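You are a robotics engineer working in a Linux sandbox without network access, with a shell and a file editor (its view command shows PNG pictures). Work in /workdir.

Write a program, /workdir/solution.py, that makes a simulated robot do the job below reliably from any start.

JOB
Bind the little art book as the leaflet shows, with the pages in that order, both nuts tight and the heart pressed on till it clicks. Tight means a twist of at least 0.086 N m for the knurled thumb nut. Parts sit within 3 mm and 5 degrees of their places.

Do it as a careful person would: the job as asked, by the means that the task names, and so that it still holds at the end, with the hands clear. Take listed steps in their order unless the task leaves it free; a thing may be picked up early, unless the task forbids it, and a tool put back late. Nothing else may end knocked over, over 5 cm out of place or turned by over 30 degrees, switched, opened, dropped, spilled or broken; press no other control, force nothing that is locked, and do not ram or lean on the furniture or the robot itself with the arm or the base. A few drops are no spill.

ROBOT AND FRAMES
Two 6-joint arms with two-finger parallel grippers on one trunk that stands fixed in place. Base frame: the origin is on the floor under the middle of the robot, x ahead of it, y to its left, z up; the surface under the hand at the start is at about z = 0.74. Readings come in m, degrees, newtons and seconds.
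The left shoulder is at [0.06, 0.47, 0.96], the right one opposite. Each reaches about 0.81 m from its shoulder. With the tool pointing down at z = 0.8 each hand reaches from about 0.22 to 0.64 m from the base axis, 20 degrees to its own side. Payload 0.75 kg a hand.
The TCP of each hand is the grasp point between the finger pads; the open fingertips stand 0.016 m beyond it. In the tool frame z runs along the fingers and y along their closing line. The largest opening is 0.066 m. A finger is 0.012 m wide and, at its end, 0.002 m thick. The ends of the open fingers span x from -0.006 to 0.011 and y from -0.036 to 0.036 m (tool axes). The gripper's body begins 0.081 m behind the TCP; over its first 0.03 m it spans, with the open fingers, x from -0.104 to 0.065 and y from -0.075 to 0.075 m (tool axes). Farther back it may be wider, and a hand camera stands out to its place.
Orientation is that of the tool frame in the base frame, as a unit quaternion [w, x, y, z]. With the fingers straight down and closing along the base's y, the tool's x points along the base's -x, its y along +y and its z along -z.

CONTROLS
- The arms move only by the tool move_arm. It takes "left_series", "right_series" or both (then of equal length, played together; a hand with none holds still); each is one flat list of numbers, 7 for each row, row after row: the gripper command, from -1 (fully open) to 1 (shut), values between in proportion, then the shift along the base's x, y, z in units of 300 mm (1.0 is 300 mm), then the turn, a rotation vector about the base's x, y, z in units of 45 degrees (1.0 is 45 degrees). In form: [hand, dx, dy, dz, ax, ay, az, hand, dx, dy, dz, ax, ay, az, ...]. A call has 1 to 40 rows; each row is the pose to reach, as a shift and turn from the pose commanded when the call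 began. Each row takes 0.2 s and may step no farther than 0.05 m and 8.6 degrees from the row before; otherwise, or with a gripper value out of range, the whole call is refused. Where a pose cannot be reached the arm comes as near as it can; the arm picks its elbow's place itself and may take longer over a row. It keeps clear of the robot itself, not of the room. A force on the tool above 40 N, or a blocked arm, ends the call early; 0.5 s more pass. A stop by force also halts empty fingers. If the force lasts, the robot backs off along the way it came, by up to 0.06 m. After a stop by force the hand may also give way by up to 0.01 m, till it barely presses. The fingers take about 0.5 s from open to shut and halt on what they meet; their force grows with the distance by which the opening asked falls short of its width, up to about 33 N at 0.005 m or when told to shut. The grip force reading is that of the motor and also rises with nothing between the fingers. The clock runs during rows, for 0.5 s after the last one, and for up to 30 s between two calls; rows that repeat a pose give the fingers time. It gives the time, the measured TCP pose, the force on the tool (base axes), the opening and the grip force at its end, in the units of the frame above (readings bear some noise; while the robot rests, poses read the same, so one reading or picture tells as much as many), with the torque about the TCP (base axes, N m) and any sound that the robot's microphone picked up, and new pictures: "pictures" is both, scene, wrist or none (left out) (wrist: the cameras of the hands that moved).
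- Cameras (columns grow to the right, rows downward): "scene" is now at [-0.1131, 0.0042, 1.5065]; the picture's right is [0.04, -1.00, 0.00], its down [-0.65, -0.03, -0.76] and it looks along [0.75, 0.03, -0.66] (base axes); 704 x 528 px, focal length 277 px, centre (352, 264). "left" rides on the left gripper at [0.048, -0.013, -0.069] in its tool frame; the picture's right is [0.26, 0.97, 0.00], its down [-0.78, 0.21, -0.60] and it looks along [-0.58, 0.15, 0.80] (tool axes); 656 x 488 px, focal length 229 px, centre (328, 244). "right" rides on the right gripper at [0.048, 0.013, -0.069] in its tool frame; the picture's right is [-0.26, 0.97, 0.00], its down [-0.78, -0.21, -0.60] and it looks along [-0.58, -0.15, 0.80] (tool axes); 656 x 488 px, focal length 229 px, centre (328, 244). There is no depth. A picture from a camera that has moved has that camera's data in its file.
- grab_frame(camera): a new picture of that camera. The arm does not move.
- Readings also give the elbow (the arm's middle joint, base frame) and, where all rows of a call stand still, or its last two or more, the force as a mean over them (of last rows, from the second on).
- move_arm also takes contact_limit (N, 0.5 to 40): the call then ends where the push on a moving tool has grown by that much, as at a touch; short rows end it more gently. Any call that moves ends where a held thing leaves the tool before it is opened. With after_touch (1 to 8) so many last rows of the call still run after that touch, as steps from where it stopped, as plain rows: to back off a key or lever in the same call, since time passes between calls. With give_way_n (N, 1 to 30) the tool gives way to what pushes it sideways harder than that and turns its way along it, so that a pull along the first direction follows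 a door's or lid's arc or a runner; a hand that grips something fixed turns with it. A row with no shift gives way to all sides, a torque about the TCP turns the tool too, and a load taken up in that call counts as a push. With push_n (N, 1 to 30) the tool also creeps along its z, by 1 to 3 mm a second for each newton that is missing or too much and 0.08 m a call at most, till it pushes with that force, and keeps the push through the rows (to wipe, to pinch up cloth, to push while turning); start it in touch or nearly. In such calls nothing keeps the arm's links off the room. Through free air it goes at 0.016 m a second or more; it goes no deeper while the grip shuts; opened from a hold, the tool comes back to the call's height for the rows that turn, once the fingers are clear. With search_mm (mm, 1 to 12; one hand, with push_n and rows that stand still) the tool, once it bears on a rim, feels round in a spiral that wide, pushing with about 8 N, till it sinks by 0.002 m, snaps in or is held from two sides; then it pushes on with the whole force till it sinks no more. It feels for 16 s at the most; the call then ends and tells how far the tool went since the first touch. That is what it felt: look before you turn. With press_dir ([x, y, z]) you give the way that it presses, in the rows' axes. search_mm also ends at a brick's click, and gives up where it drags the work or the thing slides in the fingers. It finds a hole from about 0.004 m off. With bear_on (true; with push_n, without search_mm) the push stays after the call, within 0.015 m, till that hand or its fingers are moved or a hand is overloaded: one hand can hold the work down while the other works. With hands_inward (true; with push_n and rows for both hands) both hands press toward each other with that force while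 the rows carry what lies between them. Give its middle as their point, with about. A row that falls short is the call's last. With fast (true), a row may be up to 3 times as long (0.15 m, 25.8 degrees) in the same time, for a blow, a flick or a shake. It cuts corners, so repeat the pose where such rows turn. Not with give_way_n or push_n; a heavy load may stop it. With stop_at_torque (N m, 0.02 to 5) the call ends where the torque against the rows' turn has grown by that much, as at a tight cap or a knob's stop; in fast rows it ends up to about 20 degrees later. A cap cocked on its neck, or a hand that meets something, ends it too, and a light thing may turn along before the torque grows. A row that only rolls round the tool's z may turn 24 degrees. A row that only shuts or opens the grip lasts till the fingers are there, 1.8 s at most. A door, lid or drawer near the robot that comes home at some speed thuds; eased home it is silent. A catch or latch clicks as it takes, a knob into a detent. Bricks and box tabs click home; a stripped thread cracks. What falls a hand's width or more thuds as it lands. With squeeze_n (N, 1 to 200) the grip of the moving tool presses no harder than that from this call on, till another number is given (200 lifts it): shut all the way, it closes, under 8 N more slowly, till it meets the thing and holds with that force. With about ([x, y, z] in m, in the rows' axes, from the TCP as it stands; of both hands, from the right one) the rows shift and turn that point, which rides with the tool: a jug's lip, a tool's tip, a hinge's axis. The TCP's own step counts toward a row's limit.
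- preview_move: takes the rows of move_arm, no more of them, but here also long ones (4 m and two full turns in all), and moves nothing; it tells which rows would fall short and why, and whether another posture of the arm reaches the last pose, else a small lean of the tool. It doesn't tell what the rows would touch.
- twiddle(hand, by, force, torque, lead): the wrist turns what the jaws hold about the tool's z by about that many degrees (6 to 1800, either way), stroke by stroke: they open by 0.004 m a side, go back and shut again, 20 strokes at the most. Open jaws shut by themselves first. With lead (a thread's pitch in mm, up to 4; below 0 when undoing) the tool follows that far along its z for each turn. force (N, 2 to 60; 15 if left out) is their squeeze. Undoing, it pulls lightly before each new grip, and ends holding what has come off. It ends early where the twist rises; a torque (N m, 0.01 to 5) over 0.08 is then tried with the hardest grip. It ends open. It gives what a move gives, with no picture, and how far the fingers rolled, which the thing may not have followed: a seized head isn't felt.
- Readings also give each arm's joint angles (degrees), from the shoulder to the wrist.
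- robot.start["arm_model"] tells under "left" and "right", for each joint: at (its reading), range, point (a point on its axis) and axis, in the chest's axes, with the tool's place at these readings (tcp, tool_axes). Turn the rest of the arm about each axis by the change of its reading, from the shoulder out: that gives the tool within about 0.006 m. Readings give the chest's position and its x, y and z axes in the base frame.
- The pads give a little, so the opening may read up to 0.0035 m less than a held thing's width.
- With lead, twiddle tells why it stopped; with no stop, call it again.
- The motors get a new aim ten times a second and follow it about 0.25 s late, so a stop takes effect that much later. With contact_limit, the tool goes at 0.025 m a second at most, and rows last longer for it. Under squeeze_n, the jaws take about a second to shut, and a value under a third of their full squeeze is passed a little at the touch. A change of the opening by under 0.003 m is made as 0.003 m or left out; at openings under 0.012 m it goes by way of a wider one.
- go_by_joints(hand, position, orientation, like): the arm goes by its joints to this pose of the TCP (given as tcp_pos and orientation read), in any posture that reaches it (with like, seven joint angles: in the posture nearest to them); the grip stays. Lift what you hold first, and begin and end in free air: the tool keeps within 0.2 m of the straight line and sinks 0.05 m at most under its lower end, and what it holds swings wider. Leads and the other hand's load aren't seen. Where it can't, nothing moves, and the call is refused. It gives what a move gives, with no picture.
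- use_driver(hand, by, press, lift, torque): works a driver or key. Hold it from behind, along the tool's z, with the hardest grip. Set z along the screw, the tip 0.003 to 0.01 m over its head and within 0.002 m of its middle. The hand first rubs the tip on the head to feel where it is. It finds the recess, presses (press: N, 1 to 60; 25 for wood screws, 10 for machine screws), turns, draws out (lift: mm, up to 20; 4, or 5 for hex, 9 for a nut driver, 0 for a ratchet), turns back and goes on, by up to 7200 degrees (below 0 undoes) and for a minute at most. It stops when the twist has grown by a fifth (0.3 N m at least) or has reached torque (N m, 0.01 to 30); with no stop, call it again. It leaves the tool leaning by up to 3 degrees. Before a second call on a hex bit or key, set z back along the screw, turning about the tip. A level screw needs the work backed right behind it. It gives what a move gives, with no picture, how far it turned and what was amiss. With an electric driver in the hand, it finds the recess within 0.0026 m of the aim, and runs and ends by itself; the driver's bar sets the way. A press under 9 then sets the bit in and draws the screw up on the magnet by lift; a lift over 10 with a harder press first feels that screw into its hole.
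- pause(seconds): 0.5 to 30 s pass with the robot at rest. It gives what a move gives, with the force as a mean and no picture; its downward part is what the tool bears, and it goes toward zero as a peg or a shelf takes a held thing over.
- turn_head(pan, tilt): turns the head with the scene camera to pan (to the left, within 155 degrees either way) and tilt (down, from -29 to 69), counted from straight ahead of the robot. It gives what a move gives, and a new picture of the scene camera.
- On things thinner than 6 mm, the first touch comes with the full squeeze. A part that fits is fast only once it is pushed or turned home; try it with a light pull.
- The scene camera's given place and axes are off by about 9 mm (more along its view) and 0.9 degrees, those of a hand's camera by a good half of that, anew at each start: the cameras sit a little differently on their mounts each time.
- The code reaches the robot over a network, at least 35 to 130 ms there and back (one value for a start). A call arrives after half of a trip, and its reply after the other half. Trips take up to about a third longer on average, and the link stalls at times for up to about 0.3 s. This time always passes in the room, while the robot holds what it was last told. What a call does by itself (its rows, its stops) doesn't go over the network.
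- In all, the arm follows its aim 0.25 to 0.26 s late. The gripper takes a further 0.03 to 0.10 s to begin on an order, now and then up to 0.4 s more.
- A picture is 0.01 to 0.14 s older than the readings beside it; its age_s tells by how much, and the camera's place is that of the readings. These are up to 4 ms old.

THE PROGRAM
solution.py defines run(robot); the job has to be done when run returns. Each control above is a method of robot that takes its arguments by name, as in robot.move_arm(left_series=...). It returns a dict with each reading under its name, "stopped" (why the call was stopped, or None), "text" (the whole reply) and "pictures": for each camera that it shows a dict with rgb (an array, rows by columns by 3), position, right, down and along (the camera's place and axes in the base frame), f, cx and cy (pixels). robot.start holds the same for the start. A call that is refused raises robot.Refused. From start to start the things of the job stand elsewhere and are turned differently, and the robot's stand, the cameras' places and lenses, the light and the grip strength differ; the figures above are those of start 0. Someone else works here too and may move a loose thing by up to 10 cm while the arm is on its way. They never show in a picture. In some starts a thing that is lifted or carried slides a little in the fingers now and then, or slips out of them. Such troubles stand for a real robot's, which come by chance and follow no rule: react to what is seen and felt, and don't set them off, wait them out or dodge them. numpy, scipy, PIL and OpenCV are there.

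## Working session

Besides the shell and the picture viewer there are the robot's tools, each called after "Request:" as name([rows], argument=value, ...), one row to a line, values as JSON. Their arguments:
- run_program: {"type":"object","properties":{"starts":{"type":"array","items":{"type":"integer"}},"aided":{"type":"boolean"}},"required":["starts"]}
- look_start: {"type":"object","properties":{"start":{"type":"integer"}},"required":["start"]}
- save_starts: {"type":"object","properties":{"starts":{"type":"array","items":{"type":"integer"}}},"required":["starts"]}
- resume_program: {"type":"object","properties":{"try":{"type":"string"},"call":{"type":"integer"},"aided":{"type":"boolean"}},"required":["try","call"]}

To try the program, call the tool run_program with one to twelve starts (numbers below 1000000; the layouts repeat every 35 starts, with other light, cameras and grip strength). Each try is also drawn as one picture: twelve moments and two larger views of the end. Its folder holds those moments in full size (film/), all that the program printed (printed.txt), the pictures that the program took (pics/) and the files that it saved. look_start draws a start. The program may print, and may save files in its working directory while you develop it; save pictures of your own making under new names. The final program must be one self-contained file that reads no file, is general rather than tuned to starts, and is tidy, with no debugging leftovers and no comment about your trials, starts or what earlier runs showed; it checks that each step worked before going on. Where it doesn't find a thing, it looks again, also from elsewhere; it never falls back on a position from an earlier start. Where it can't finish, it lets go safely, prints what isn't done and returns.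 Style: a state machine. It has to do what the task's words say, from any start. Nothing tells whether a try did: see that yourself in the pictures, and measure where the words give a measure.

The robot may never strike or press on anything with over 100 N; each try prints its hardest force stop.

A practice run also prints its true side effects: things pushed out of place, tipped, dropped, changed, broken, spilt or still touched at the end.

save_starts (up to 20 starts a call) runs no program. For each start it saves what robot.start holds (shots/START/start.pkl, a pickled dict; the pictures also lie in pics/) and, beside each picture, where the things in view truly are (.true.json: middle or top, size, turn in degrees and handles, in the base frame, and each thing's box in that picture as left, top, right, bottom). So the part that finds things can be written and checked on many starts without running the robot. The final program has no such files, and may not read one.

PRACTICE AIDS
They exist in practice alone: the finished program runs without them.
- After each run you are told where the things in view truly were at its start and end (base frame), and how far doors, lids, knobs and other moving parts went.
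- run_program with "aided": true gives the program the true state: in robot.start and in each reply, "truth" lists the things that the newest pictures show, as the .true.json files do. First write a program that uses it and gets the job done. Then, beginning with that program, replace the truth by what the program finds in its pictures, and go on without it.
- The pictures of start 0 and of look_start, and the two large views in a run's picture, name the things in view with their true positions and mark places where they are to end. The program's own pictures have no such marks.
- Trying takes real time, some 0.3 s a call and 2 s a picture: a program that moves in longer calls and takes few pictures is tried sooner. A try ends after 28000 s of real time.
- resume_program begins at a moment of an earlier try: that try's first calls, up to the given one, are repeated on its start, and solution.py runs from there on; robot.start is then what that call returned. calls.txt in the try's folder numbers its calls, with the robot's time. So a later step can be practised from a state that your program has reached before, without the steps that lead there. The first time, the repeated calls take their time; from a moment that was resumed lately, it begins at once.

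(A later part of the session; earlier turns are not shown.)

View /tmp/m.png

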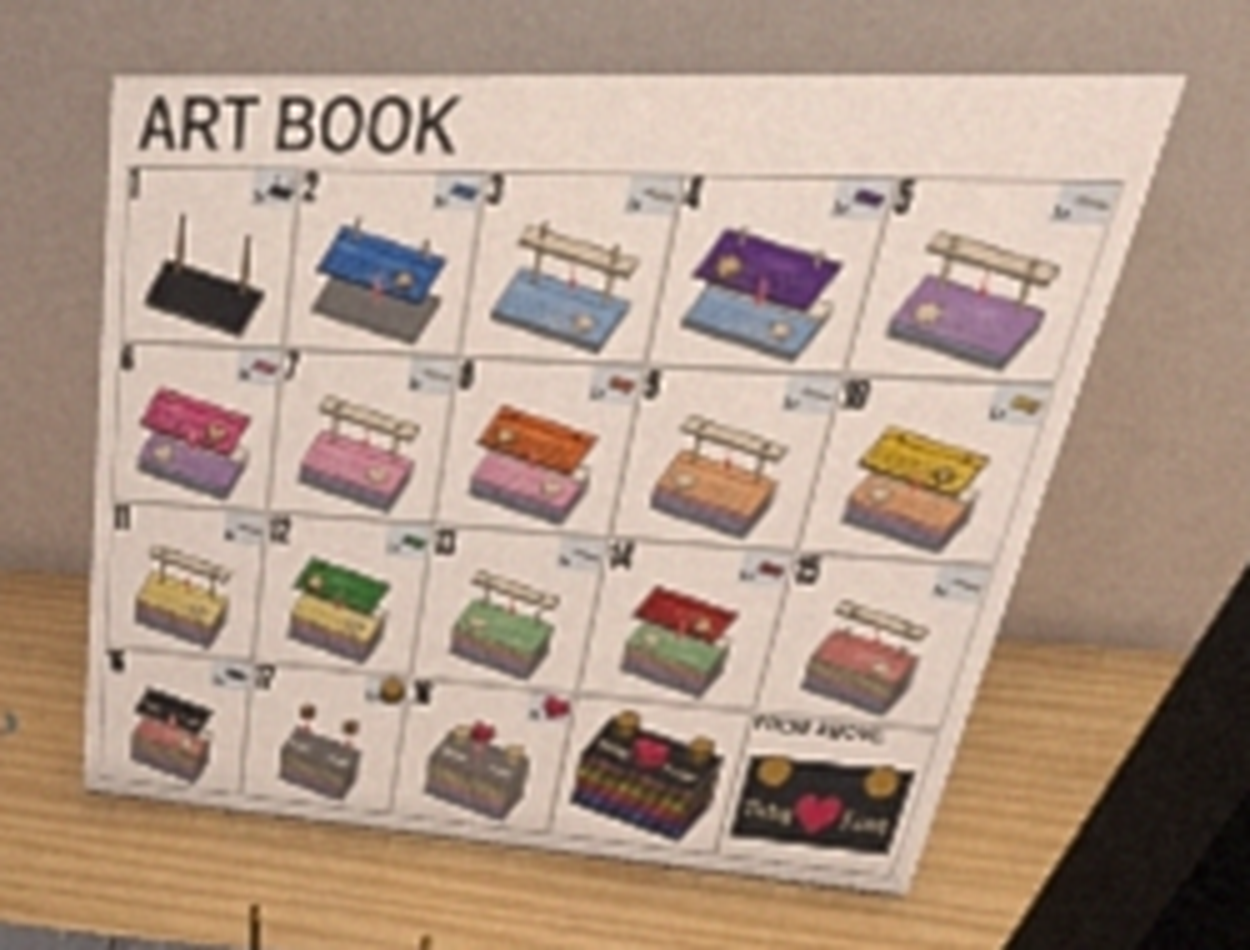

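Request:
run_program(starts=[0], aided=true)

```text
start 0: the program ran to its end; ended at 2 s after 5 calls; force stops 0; side effects: none; picture: runs/003_start0/film.png
truly, at the start (base frame, m): back cover middle [0.631, 0.186, 0.777], turned -95.0 degrees; painted page middle [0.528, 0.272, 0.756], turned -87.0 degrees; spacer strip middle [0.401, -0.226, 0.755], turned -89.0 degrees; painted page middle [0.424, 0.415, 0.756], turned -91.0 degrees; spacer strip middle [0.447, -0.225, 0.755], turned -89.0 degrees; painted page middle [0.536, -0.078, 0.756], turned -87.0 degrees; spacer strip middle [0.493, -0.224, 0.755], turned -89.0 degrees; painted page middle [0.624, 0.42, 0.756], turned -91.0 degrees; spacer strip middle [0.539, -0.223, 0.755], turned -89.0 degrees; painted page middle [0.436, -0.08, 0.756], turned -87.0 degrees; spacer strip middle [0.585, -0.221, 0.755], turned -89.0 degrees; painted page middle [0.428, 0.27, 0.756], turned -91.0 degrees; spacer strip middle [0.631, -0.22, 0.755], turned -89.0 degrees; painted page middle [0.524, 0.417, 0.756], turned -87.0 degrees; spacer strip middle [0.677, -0.219, 0.755], turned -89.0 degrees; front cover middle [0.636, -0.075, 0.757], turned -89.0 degrees
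truly, at the end (base frame, m): back cover middle [0.631, 0.186, 0.777], turned -95.0 degrees; painted page middle [0.528, 0.272, 0.756], turned -87.0 degrees; spacer strip middle [0.401, -0.226, 0.755], turned -89.0 degrees; painted page middle [0.424, 0.415, 0.756], turned -91.0 degrees; spacer strip middle [0.447, -0.225, 0.755], turned -89.0 degrees; painted page middle [0.536, -0.078, 0.756], turned -87.0 degrees; spacer strip middle [0.493, -0.224, 0.755], turned -89.0 degrees; painted page middle [0.624, 0.42, 0.756], turned -91.0 degrees; spacer strip middle [0.539, -0.223, 0.755], turned -89.0 degrees; painted page middle [0.436, -0.08, 0.756], turned -87.0 degrees; spacer strip middle [0.585, -0.221, 0.755], turned -89.0 degrees; painted page middle [0.428, 0.27, 0.756], turned -91.0 degrees; spacer strip middle [0.631, -0.22, 0.755], turned -89.0 degrees; painted page middle [0.524, 0.417, 0.756], turned -87.0 degrees; spacer strip middle [0.677, -0.219, 0.755], turned -89.0 degrees; front cover middle [0.636, -0.075, 0.757], turned -89.0 degrees
536, -0.078, 0.756], 'size': [0.11, 0.058, 0.006], 'yaw': -87.0, 'tilt': 0, 'foot_top_z': [0.753, 0.759]}, {'name': 'spacer strip', 'centre': [0.493, -0.224, 0.755], 'size': [0.11, 0.018, 0.004], 'yaw': -89.0, 'tilt': 0, 'foot_top_z': [0.753, 0.757]}, {'name': 'painted page', 'centre': [0.624, 0.42, 0.756], 'size': [0.11, 0.058, 0.006], 'yaw': -91.0, 'tilt': 0, 'foot_top_z': [0.753, 0.759]}, {'name': 'spacer strip', 'centre': [0.539, -0.223, 0.755], 'size': [0.11, 0.018, 0.004], 'yaw': -89.0, 'tilt': 0, 'foot_top_z': [0.753, 0.757]}, {'name': 'painted page', 'centre': [0.436, -0.08, 0.756], 'size': [0.11, 0.058, 0.006], 'yaw': -87.0, 'tilt': 0, 'foot_top_z': [0.753, 0.759]}, {'name': 'spacer strip', 'centre': [0.585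, -0.221, 0.755], 'size': [0.11, 0.018, 0.004], 'yaw': -89.0, 'tilt': 0, 'foot_top_z': [0.753, 0.757]}, {'name': 'painted page', 'centre': [0.428, 0.27, 0.756], 'size': [0.11, 0.058, 0.006], 'yaw': -91.0, 'tilt': 0, 'foot_top_z': [0.753, 0.759]}, {'name': 'spacer strip', 'centre': [0.631, -0.22, 0.755], 'size': [0.11, 0.018, 0.004], 'yaw': -89.0, 'tilt': 0, 'foot_top_z': [0.753, 0.757]}, {'name': 'painted page', 'centre': [0.524, 0.417, 0.756], 'size': [0.11, 0.058, 0.006], 'yaw': -87.0, 'tilt': 0, 'foot_top_z': [0.753, 0.759]}, {'name': 'spacer strip', 'centre': [0.677, -0.219, 0.755], 'size': [0.11, 0.018, 0.004], 'yaw': -89.0, 'tilt': 0, 'foot_top_z': [0.753, 0.757]}, {'name': 'front cover', 'centre': [0.636, -0.075, 0.757], 'size': [0.11, 0.058, 0.008], 'yaw': -89.0, 'tilt': 0, 'foot_top_z': [0.753, 0.761]}]
a refused it found no way there; nothing moved
b t: 2.3
left_tcp_pos: [0.5478, 0.1484, 0.9443]
left_orientation: [0.494, 0.001, 0.869, 0.002]
left_force: [0.5, -0.5, 0.7]
left_ft_torque: [0.02, 0.01, 0.04]
left_grip_width: 0.0659
left_gripper_force: 0.0
left_joint angles: [45.5, 27.7, 0.0, 92.6, -77.2, 39.1, 101.0]
left_elbow: [0.1949, 0.3331, 1.1981]
right_tcp_pos: [0.3208, -0.1497, 1.0517]
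right_orientation: [-0.004, -0.004, 1.0, -0.007]
right_force: [1.2, 0.7, 1.3]
right_ft_torque: [0.01, 0.07, 0.0]
right_grip_width: 0.0659
right_gripper_force: 0.1
right_joint angles: [50.9, 11.1, 0.0, 77.2, -0.1, 92.6, 50.5]
right_elbow: [0.1332, -0.38, 1.2429]
chest position: [-0.0001, -0.0001, 0.96]
chest axes: [[1.0, 0.0, 0.0], [0.0, 1.0, 0.0], [0.0, 0.0, 1.0]]
head pan, tilt: [2.5, 40.9]
taken dict_keys(['stopped', 'text', 'taken', 'truth', 'pictures'])
c refused it found no way there; nothing moved
d refused it found no way there; nothing moved
```

```bash
cd /workdir; ls -R runs/003_start0; head -c 1500 runs/003_start0/printed.txt; cat runs/003_start0/calls.txt
```

```text
runs/003_start0:
calls.txt
film
film.png
pics
printed.txt
solution.py

runs/003_start0/film:
00_0s.png
01_0s.png
02_0s.png
03_0s.png
04_0s.png
05_0s.png
06_2s.png
07_2s.png
08_2s.png
09_2s.png
10_2s.png
11_2s.png

runs/003_start0/pics:
000_left.json
000_left.png
000_right.json
000_right.png
000_scene.json
000_scene.png
003_left.json
003_left.png
/workdir/runs/003_start0 ['.link', 'solution.py', 'printed.txt', 'pics'] 3.13.15 (main, Aug  5 2026, 12:25:43) [GCC 15.3.0]
['Refused', 'start']
dict_keys(['stopped', 'text', 't', 'left_tcp_pos', 'left_orientation', 'left_force', 'left_ft_torque', 'left_grip_width', 'left_gripper_force', 'left_joint angles', 'left_elbow', 'right_tcp_pos', 'right_orientation', 'right_force', 'right_ft_torque', 'right_grip_width', 'right_gripper_force', 'right_joint angles', 'right_elbow', 'chest position', 'chest axes', 'head pan, tilt', 'truth', 'pictures', 'arm_model'])
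[{'name': 'back cover', 'centre': [0.631, 0.186, 0.777], 'size': [0.11, 0.058, 0.061], 'yaw': -95.0, 'tilt': 0, 'foot_top_z': [0.746, 0.807]}, {'name': 'painted page', 'centre': [0.528, 0.272, 0.756], 'size': [0.11, 0.058, 0.006], 'yaw': -87.0, 'tilt': 0, 'foot_top_z': [0.753, 0.759]}, {'name': 'spacer strip', 'centre': [0.401, -0.226, 0.755], 'size': [0.11, 0.018, 0.004], 'yaw': -89.0, 'tilt': 0, 'foot_top_z': [0.753, 0.757]}, {'name': 'painted page', 'centre': [0.424, 0.415, 0.756], 'size': [0.11, 0.058, 0.006], 'yaw': -91.0, 'tilt': 0, 'foot_top_z': [0.753, 0.759]}, {'name': 'spacer strip', 'centre': [0.447, -0.225, 0.755], 'size': [0.11, 0.018, 0.004], 'yaw': -89.0, 'tilt': 0, 'foot_top_z': [0.753, 0.757]}, {'name': 'painted page', 'centre': [0.536, -0.078, 0.756], 'size': [0.11, 0.058, 0.006], 'yaw': -87.0, 'tilt': 0, 'foot_top_z': [0.753, 0.759]}, {'name': 'spacer strip', 'centre': [0.493, -0.224, 0.755], 'size': [0.11,1 2.3 s go_by_joints
2 2.4 s grab_frame
```

View /workdir/runs/003_start0/film.png

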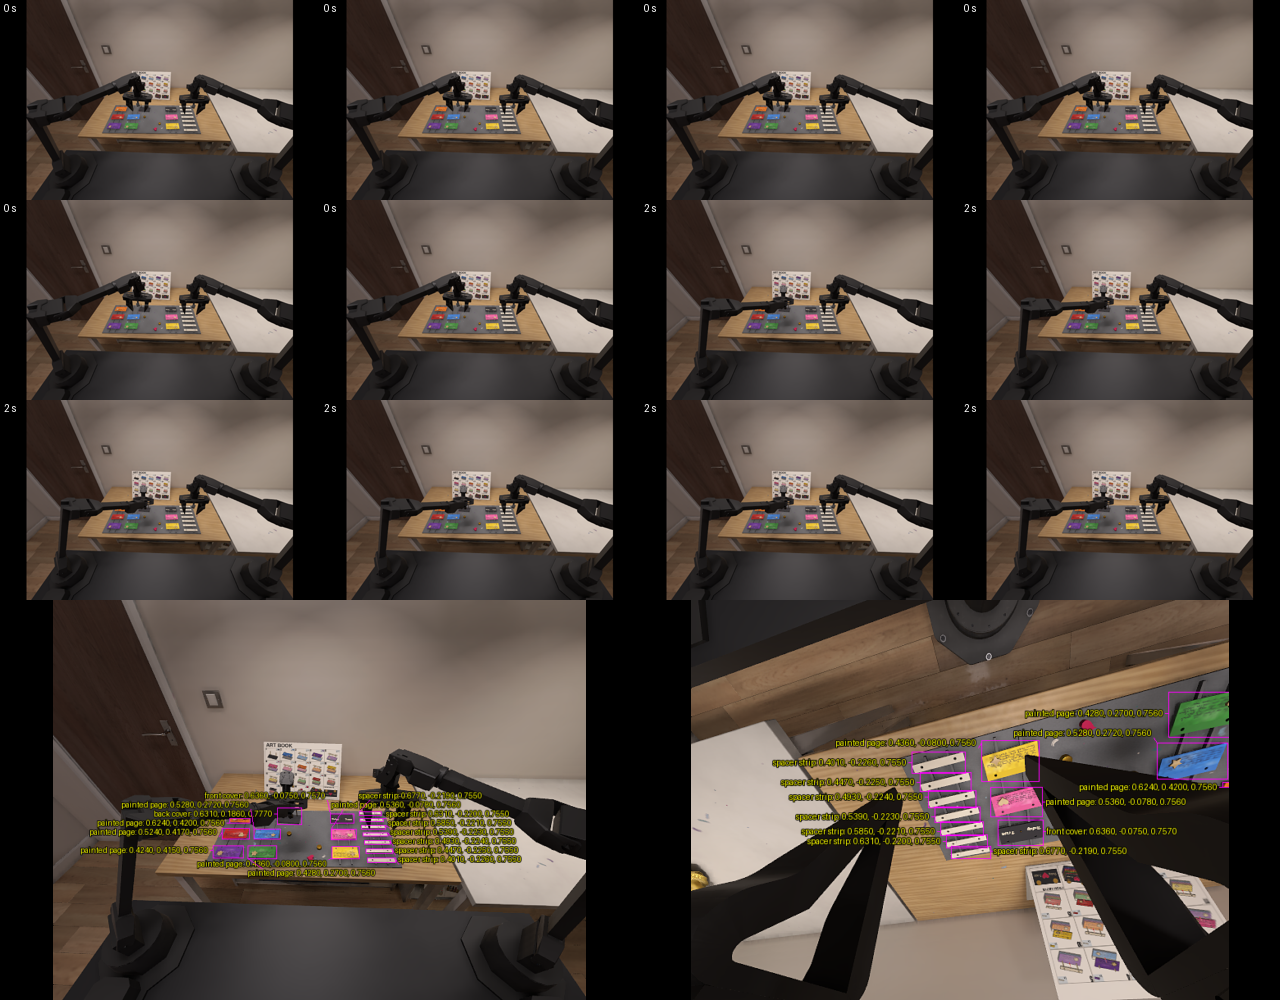

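View /workdir/runs/003_start0/pics/003_left.png

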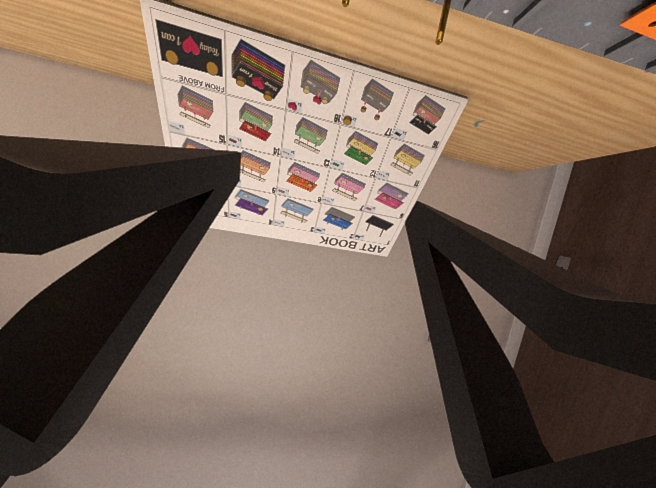

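```bash
mkdir -p /workdir/dev; cd /workdir; cat > dev/lib0.py <<'EOF'
import numpy as np, pickle, os
from scipy.spatial.transform import Rotation as Rot
def q2R(q): return Rot.from_quat([q[1],q[2],q[3],q[0]]).as_matrix()
def R2q(R):
    x,y,z,w=Rot.from_matrix(R).as_quat(); return [float(w),float(x),float(y),float(z)]
def Rz(a): return Rot.from_euler('z',a,degrees=True).as_matrix()
def Ry(a): return Rot.from_euler('y',a,degrees=True).as_matrix()
def Rx(a): return Rot.from_euler('x',a,degrees=True).as_matrix()
R0=np.diag([-1.,1,-1])
def down(yaw,tilt=0):
    "yaw 0: camera on the robot's side. tilt>0: fingers lean away from the camera side"
    return Rz(yaw)@Ry(-tilt)@R0
class Bot:
    def __init__(s,robot):
        s.r=robot; s.last=dict(robot.start); s.g={'left':-1,'right':-1}; s.log=[]
    def upd(s,r):
        s.last.update({k:v for k,v in r.items()}); return r
    def pos(s,h): return np.array(s.last[h+'_tcp_pos'])
    def R(s,h): return q2R(s.last[h+'_orientation'])
    def rel(s,h,d,rv=(0,0,0),g=None,step=0.03,astep=7,hold=0,**kw):
        d=np.array(d,float); rv=np.array(rv,float)
        if g is not None: s.g[h]=g
        n=int(max(1,np.ceil(np.linalg.norm(d)/step),np.ceil(np.linalg.norm(rv)/astep)))
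        rows=[]
        for i in list(range(1,n+1))+[n]*hold:
            rows+=[s.g[h]]+list(d*i/n/0.3)+list(rv*i/n/45)
        return s.upd(s.r.move_arm(**{h+'_series':[float(x) for x in rows]},**kw))
    def to(s,h,p,R=None,**kw):
        rv=(0,0,0) if R is None else Rot.from_matrix(R@s.R(h).T).as_rotvec(degrees=True)
        return s.rel(h,np.array(p)-s.pos(h),rv,**kw)
    def snap(s,cam,tag=''):
        r=s.r.grab_frame(camera=cam); p=r['pictures'][cam]
        s.log.append(dict(tag=tag,cam=cam,pic=p,read={k:v for k,v in s.last.items() if k not in('pictures','text')},truth=r.get('truth')))
        return p
    def save(s): pickle.dump(s.log,open('log.pkl','wb'))
    def show(s,h,tag=''):
        l=s.last
        print(tag,'t',l['t'],l[h+'_tcp_pos'],l[h+'_orientation'],'F',l[h+'_force'],'T',l[h+'_ft_torque'],'w',l[h+'_grip_width'],l[h+'_gripper_force'],l[h+'_joint angles'],l['stopped'])
EOF
cat > solution.py <<'EOF'
import sys; sys.path.insert(0,'/workdir/dev')
from lib0 import *
def run(robot):
    b=Bot(robot)
    b.to('left',[0.25,0.40,1.05],down(0)); b.to('right',[0.25,-0.40,1.05],down(0))
    b.snap('scene','clear')
    for tag,h,p,R in [('back','left',[0.50,0.11,0.86],down(0)),('back2','left',[0.48,0.13,0.82],down(-30,20)),
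        ('blue','left',[0.404,0.288,0.83],down(-90)),('blue2','left',[0.404,0.288,0.79],down(-90)),('mid','left',[0.36,0.14,0.82],down(0)),('mid','left',[0.31,0.12,0.79],down(0)),('up','left',[0.25,0.40,1.0],down(0)),
        ('front','right',[0.50,-0.08,0.83],down(45,15)),('sp','right',[0.37,-0.208,0.80],down(90)),('up','right',[0.35,-0.2,0.95],down(0,-30))]:
        b.to(h,p,R); b.show(h,tag); b.to(h,p,R); b.show(h,tag)
        b.snap(h,tag)
    b.save()
EOF
```

```text
(no output)
```

Request:
run_program(starts=[1], aided=true)

```text
start 1: the program ran to its end; ended at 38 s after 33 calls; force stops 0; side effects: none; picture: runs/004_start1/film.png
truly, at the start (base frame, m): back cover middle [0.516, 0.11, 0.777], turned -170.0 degrees; painted page middle [0.404, 0.288, 0.756], turned -87.0 degrees; spacer strip middle [0.278, -0.21, 0.755], turned -89.0 degrees; painted page middle [0.3, 0.431, 0.756], turned -91.0 degrees; spacer strip middle [0.324, -0.209, 0.755], turned -89.0 degrees; painted page middle [0.412, -0.062, 0.756], turned -87.0 degrees; spacer strip middle [0.37, -0.208, 0.755], turned -89.0 degrees; painted page middle [0.5, 0.436, 0.756], turned -91.0 degrees; spacer strip middle [0.416, -0.207, 0.755], turned -89.0 degrees; painted page middle [0.312, -0.064, 0.756], turned -87.0 degrees; spacer strip middle [0.462, -0.206, 0.755], turned -89.0 degrees; painted page middle [0.304, 0.286, 0.756], turned -91.0 degrees; spacer strip middle [0.508, -0.204, 0.755], turned -89.0 degrees; painted page middle [0.4, 0.433, 0.756], turned -87.0 degrees; spacer strip middle [0.554, -0.203, 0.755], turned -89.0 degrees; front cover middle [0.512, -0.059, 0.757], turned -89.0 degrees
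truly, at the end (base frame, m): back cover middle [0.516, 0.11, 0.777], turned -170.0 degrees; painted page middle [0.404, 0.288, 0.756], turned -87.0 degrees; spacer strip middle [0.278, -0.21, 0.755], turned -89.0 degrees; painted page middle [0.3, 0.431, 0.756], turned -91.0 degrees; spacer strip middle [0.324, -0.209, 0.755], turned -89.0 degrees; painted page middle [0.412, -0.062, 0.756], turned -87.0 degrees; spacer strip middle [0.37, -0.208, 0.755], turned -89.0 degrees; painted page middle [0.5, 0.436, 0.756], turned -91.0 degrees; spacer strip middle [0.416, -0.207, 0.755], turned -89.0 degrees; painted page middle [0.312, -0.064, 0.756], turned -87.0 degrees; spacer strip middle [0.462, -0.206, 0.755], turned -89.0 degrees; painted page middle [0.304, 0.286, 0.756], turned -91.0 degrees; spacer strip middle [0.508, -0.204, 0.755], turned -89.0 degrees; painted page middle [0.4, 0.433, 0.756], turned -87.0 degrees; spacer strip middle [0.554, -0.203, 0.755], turned -89.0 degrees; front cover middle [0.512, -0.059, 0.757], turned -89.0 degrees
4055, 0.2896, 0.8342] [0.004, 0.71, 0.704, 0.0] F [1.7, -0.3, 0.7] T [0.0, -0.01, -0.05] w 0.0659 0.0 [27.5, 19.3, 0.0, 109.8, 0.2, 50.5, -63.1] None
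blue2 t 16.1 [0.4052, 0.2889, 0.7934] [0.002, 0.707, 0.707, 0.004] F [0.6, -0.6, 1.1] T [0.05, 0.04, -0.04] w 0.0659 0.1 [27.8, 24.6, 0.0, 111.2, -0.5, 43.8, -61.8] None
blue2 t 16.9 [0.4042, 0.2876, 0.7894] [0.002, 0.705, 0.709, 0.001] F [-0.1, -0.9, 0.7] T [0.0, 0.01, -0.02] w 0.0659 0.0 [27.9, 25.2, 0.0, 111.2, -0.1, 43.5, -61.8] None
mid t 20.1 [0.3572, 0.1433, 0.8152] [-0.004, 0.006, 1.0, 0.01] F [-2.4, 2.6, 0.6] T [-0.06, -0.04, -0.03] w 0.0659 0.0 [47.9, 30.1, 0.0, 95.5, -0.5, 55.6, 47.5] None
mid t 20.9 [0.3588, 0.1401, 0.8174] [-0.004, -0.002, 1.0, 0.006] F [-1.1, 2.3, -0.4] T [0.06, 0.03, -0.03] w 0.0659 0.2 [47.9, 30.2, 0.0, 94.9, -0.1, 55.8, 48.1] None
mid t 21.9 [0.3145, 0.1148, 0.797] [0.005, 0.002, 1.0, -0.01] F [-0.5, -1.0, 0.9] T [0.0, -0.01, -0.07] w 0.0659 0.1 [54.3, 30.2, 0.0, 99.7, 0.3, 48.8, 53.9] None
mid t 22.7 [0.3099, 0.1214, 0.7892] [0.001, -0.004, 1.0, -0.002] F [0.2, 0.6, 1.3] T [-0.03, 0.0, -0.03] w 0.0659 0.1 [54.3, 30.6, 0.0, 101.0, 0.0, 48.3, 54.7] None
up t 25.7 [0.2472, 0.3968, 0.9961] [-0.009, -0.002, 1.0, 0.005] F [-0.2, -0.6, -1.8] T [0.01, -0.05, 0.02] w 0.0659 0.1 [21.5, -28.3, 0.0, 129.2, -0.2, 80.3, 21.7] None
up t 26.5 [0.249, 0.4011, 1.0001] [-0.002, 0.003, 1.0, 0.0] F [-0.8, -0.5, -1.5] T [0.03, -0.02, -0.02] w 0.0659 0.1 [19.9, -29.0, 0.0, 128.9, 0.2, 80.5, 19.4] None
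front t 30.3 [0.4957, -0.0873, 0.8218] [0.114, -0.375, 0.919, 0.051] F [-2.9, -3.0, 0.2] T [-0.01, -0.02, -0.02] w 0.0659 0.0 [40.8, 44.9, 0.0, 67.7, 1.7, 53.3, -4.4] None
front t 31.2 [0.5013, -0.0796, 0.8298] [0.119, -0.378, 0.917, 0.052] F [-3.5, -3.4, 0.2] T [0.03, 0.04, -0.03] w 0.0659 0.0 [41.1, 45.8, 0.0, 64.4, 1.5, 54.9, -4.5] None
sp t 33.3 [0.3687, -0.2032, 0.802] [0.004, 0.711, -0.703, -0.013] F [2.9, 2.4, -1.6] T [0.01, 0.05, -0.07] w 0.0659 0.1 [40.1, 26.5, 0.0, 105.4, 1.8, 48.8, -51.8] None
sp t 34.1 [0.3708, -0.2087, 0.7997] [-0.001, 0.711, -0.703, 0.001] F [2.0, 2.4, -2.0] T [-0.01, 0.07, 0.03] w 0.0659 0.2 [40.1, 26.1, 0.0, 106.7, -0.2, 47.1, -50.3] None
up t 37.5 [0.349, -0.1992, 0.9524] [-0.259, -0.006, 0.966, -0.021] F [-3.2, -2.2, 0.3] T [0.01, -0.08, 0.04] w 0.0659 0.1 [35.7, 26.8, 0.0, 77.8, 15.2, 101.5, 34.6] None
up t 38.3 [0.353, -0.1982, 0.9483] [-0.259, 0.008, 0.966, -0.003] F [2.2, 1.4, 0.3] T [-0.04, 0.01, 0.0] w 0.0659 0.1 [34.7, 26.9, 0.0, 78.5, 16.8, 99.7, 34.7] None
```

```bash
cd /workdir; cat > dev/mont.py <<'EOF'
import sys
from PIL import Image, ImageDraw
def mont(files,cols=2,out='/tmp/m.png',scale=1.0,crop=None):
    ims=[Image.open(f).convert('RGB') for f in files]
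    if crop: ims=[i.crop(crop) for i in ims]
    ims=[i.resize((int(i.width*scale),int(i.height*scale)),Image.LANCZOS) for i in ims]
    w=max(i.width for i in ims);h=max(i.height for i in ims)
    W=Image.new('RGB',(w*cols,h*((len(ims)+cols-1)//cols)))
    for k,im in enumerate(ims):
        ImageDraw.Draw(im).text((3,3),files[k].split('/')[-1],fill=(255,255,0))
        W.paste(im,((k%cols)*w,(k//cols)*h))
    W.save(out)
if __name__=='__main__':
    import argparse
    a=argparse.ArgumentParser(); a.add_argument('f',nargs='+'); a.add_argument('-c',type=int,default=2); a.add_argument('-s',type=float,default=1); a.add_argument('-o',default='/tmp/m.png'); a.add_argument('--crop',type=int,nargs=4)
    a=a.parse_args(); mont(a.f,a.c,a.o,a.s,a.crop)
EOF
ls runs/004_start1/pics/*.png; f=(runs/004_start1/pics/0*.png); python3 dev/mont.py ${f[@]:3:6} -c 2; python3 dev/mont.py ${f[@]:9:6} -c 2 -o /tmp/m2.png
```

```text
runs/004_start1/pics/000_left.png
runs/004_start1/pics/000_right.png
runs/004_start1/pics/000_scene.png
runs/004_start1/pics/003_scene.png
runs/004_start1/pics/006_left.png
runs/004_start1/pics/010_left.png
runs/004_start1/pics/013_left.png
runs/004_start1/pics/017_left.png
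runs/004_start1/pics/020_left.png
runs/004_start1/pics/024_left.png
runs/004_start1/pics/027_left.png
runs/004_start1/pics/031_right.png
runs/004_start1/pics/034_right.png
runs/004_start1/pics/038_right.png
```

View /tmp/m.png

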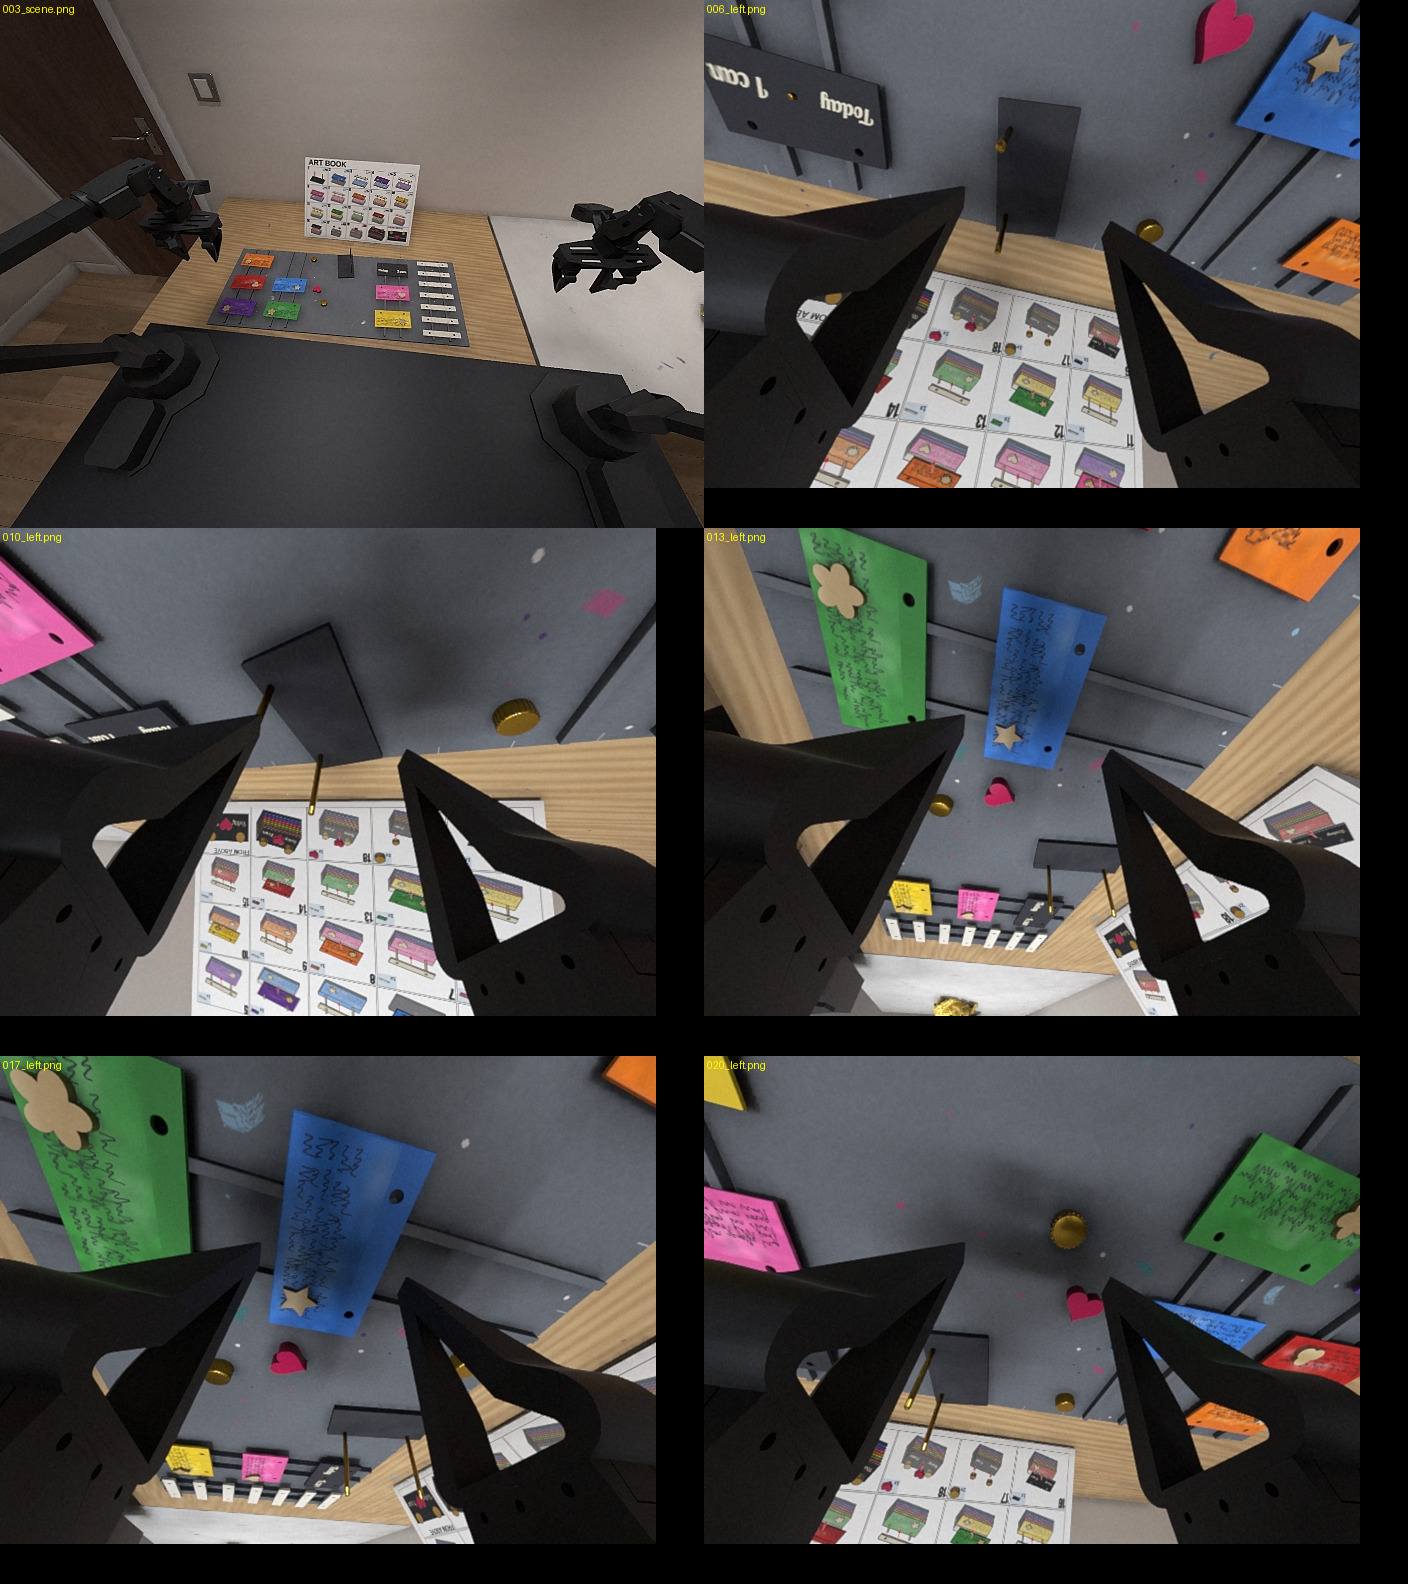

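View /tmp/m2.png

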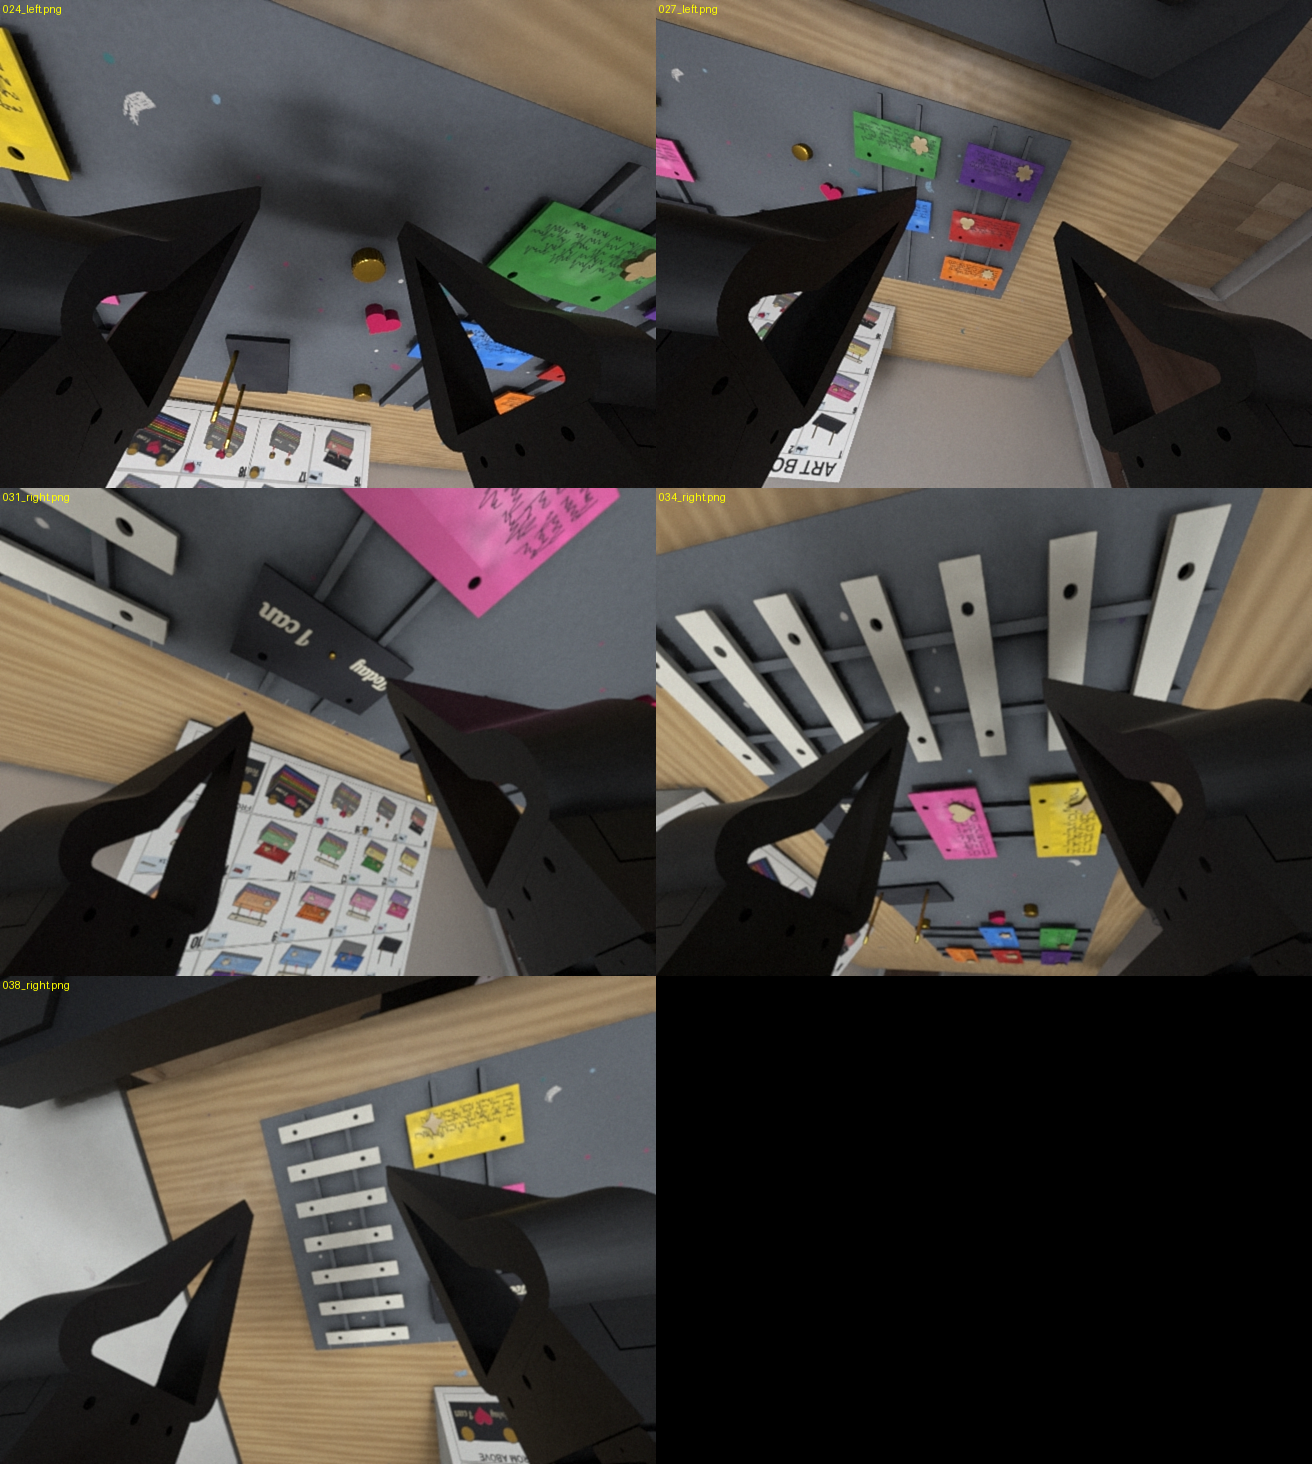

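```bash
cd /workdir; python3 -c "
from PIL import Image
P='runs/004_start1/pics/'
L=[('006_left.png',(250,80,410,260)),('010_left.png',(230,80,410,300)),('024_left.png',(200,230,420,460)),('017_left.png',(260,40,450,300)),('031_right.png',(220,60,420,240)),('010_left.png',(470,150,560,230))]
W=Image.new('RGB',(1800,1400))
for k,(f,b) in enumerate(L):
    im=Image.open(P+f).crop(b); s=min(600/im.width,700/im.height); W.paste(im.resize((int(im.width*s),int(im.height*s)),Image.BICUBIC),((k%3)*600,(k//3)*700))
W.save('/tmp/m.png')
im=Image.open(P+'006_left.png').crop((100,260,460,488)).rotate(180).resize((1440,912),Image.LANCZOS); im.save('/tmp/m2.png')
im=Image.open('runs/003_start0/pics/003_left.png').crop((140,0,340,120)).rotate(180).resize((1400,840),Image.LANCZOS); im.save('/tmp/m2.png')
"
```

```text
(no output)
```

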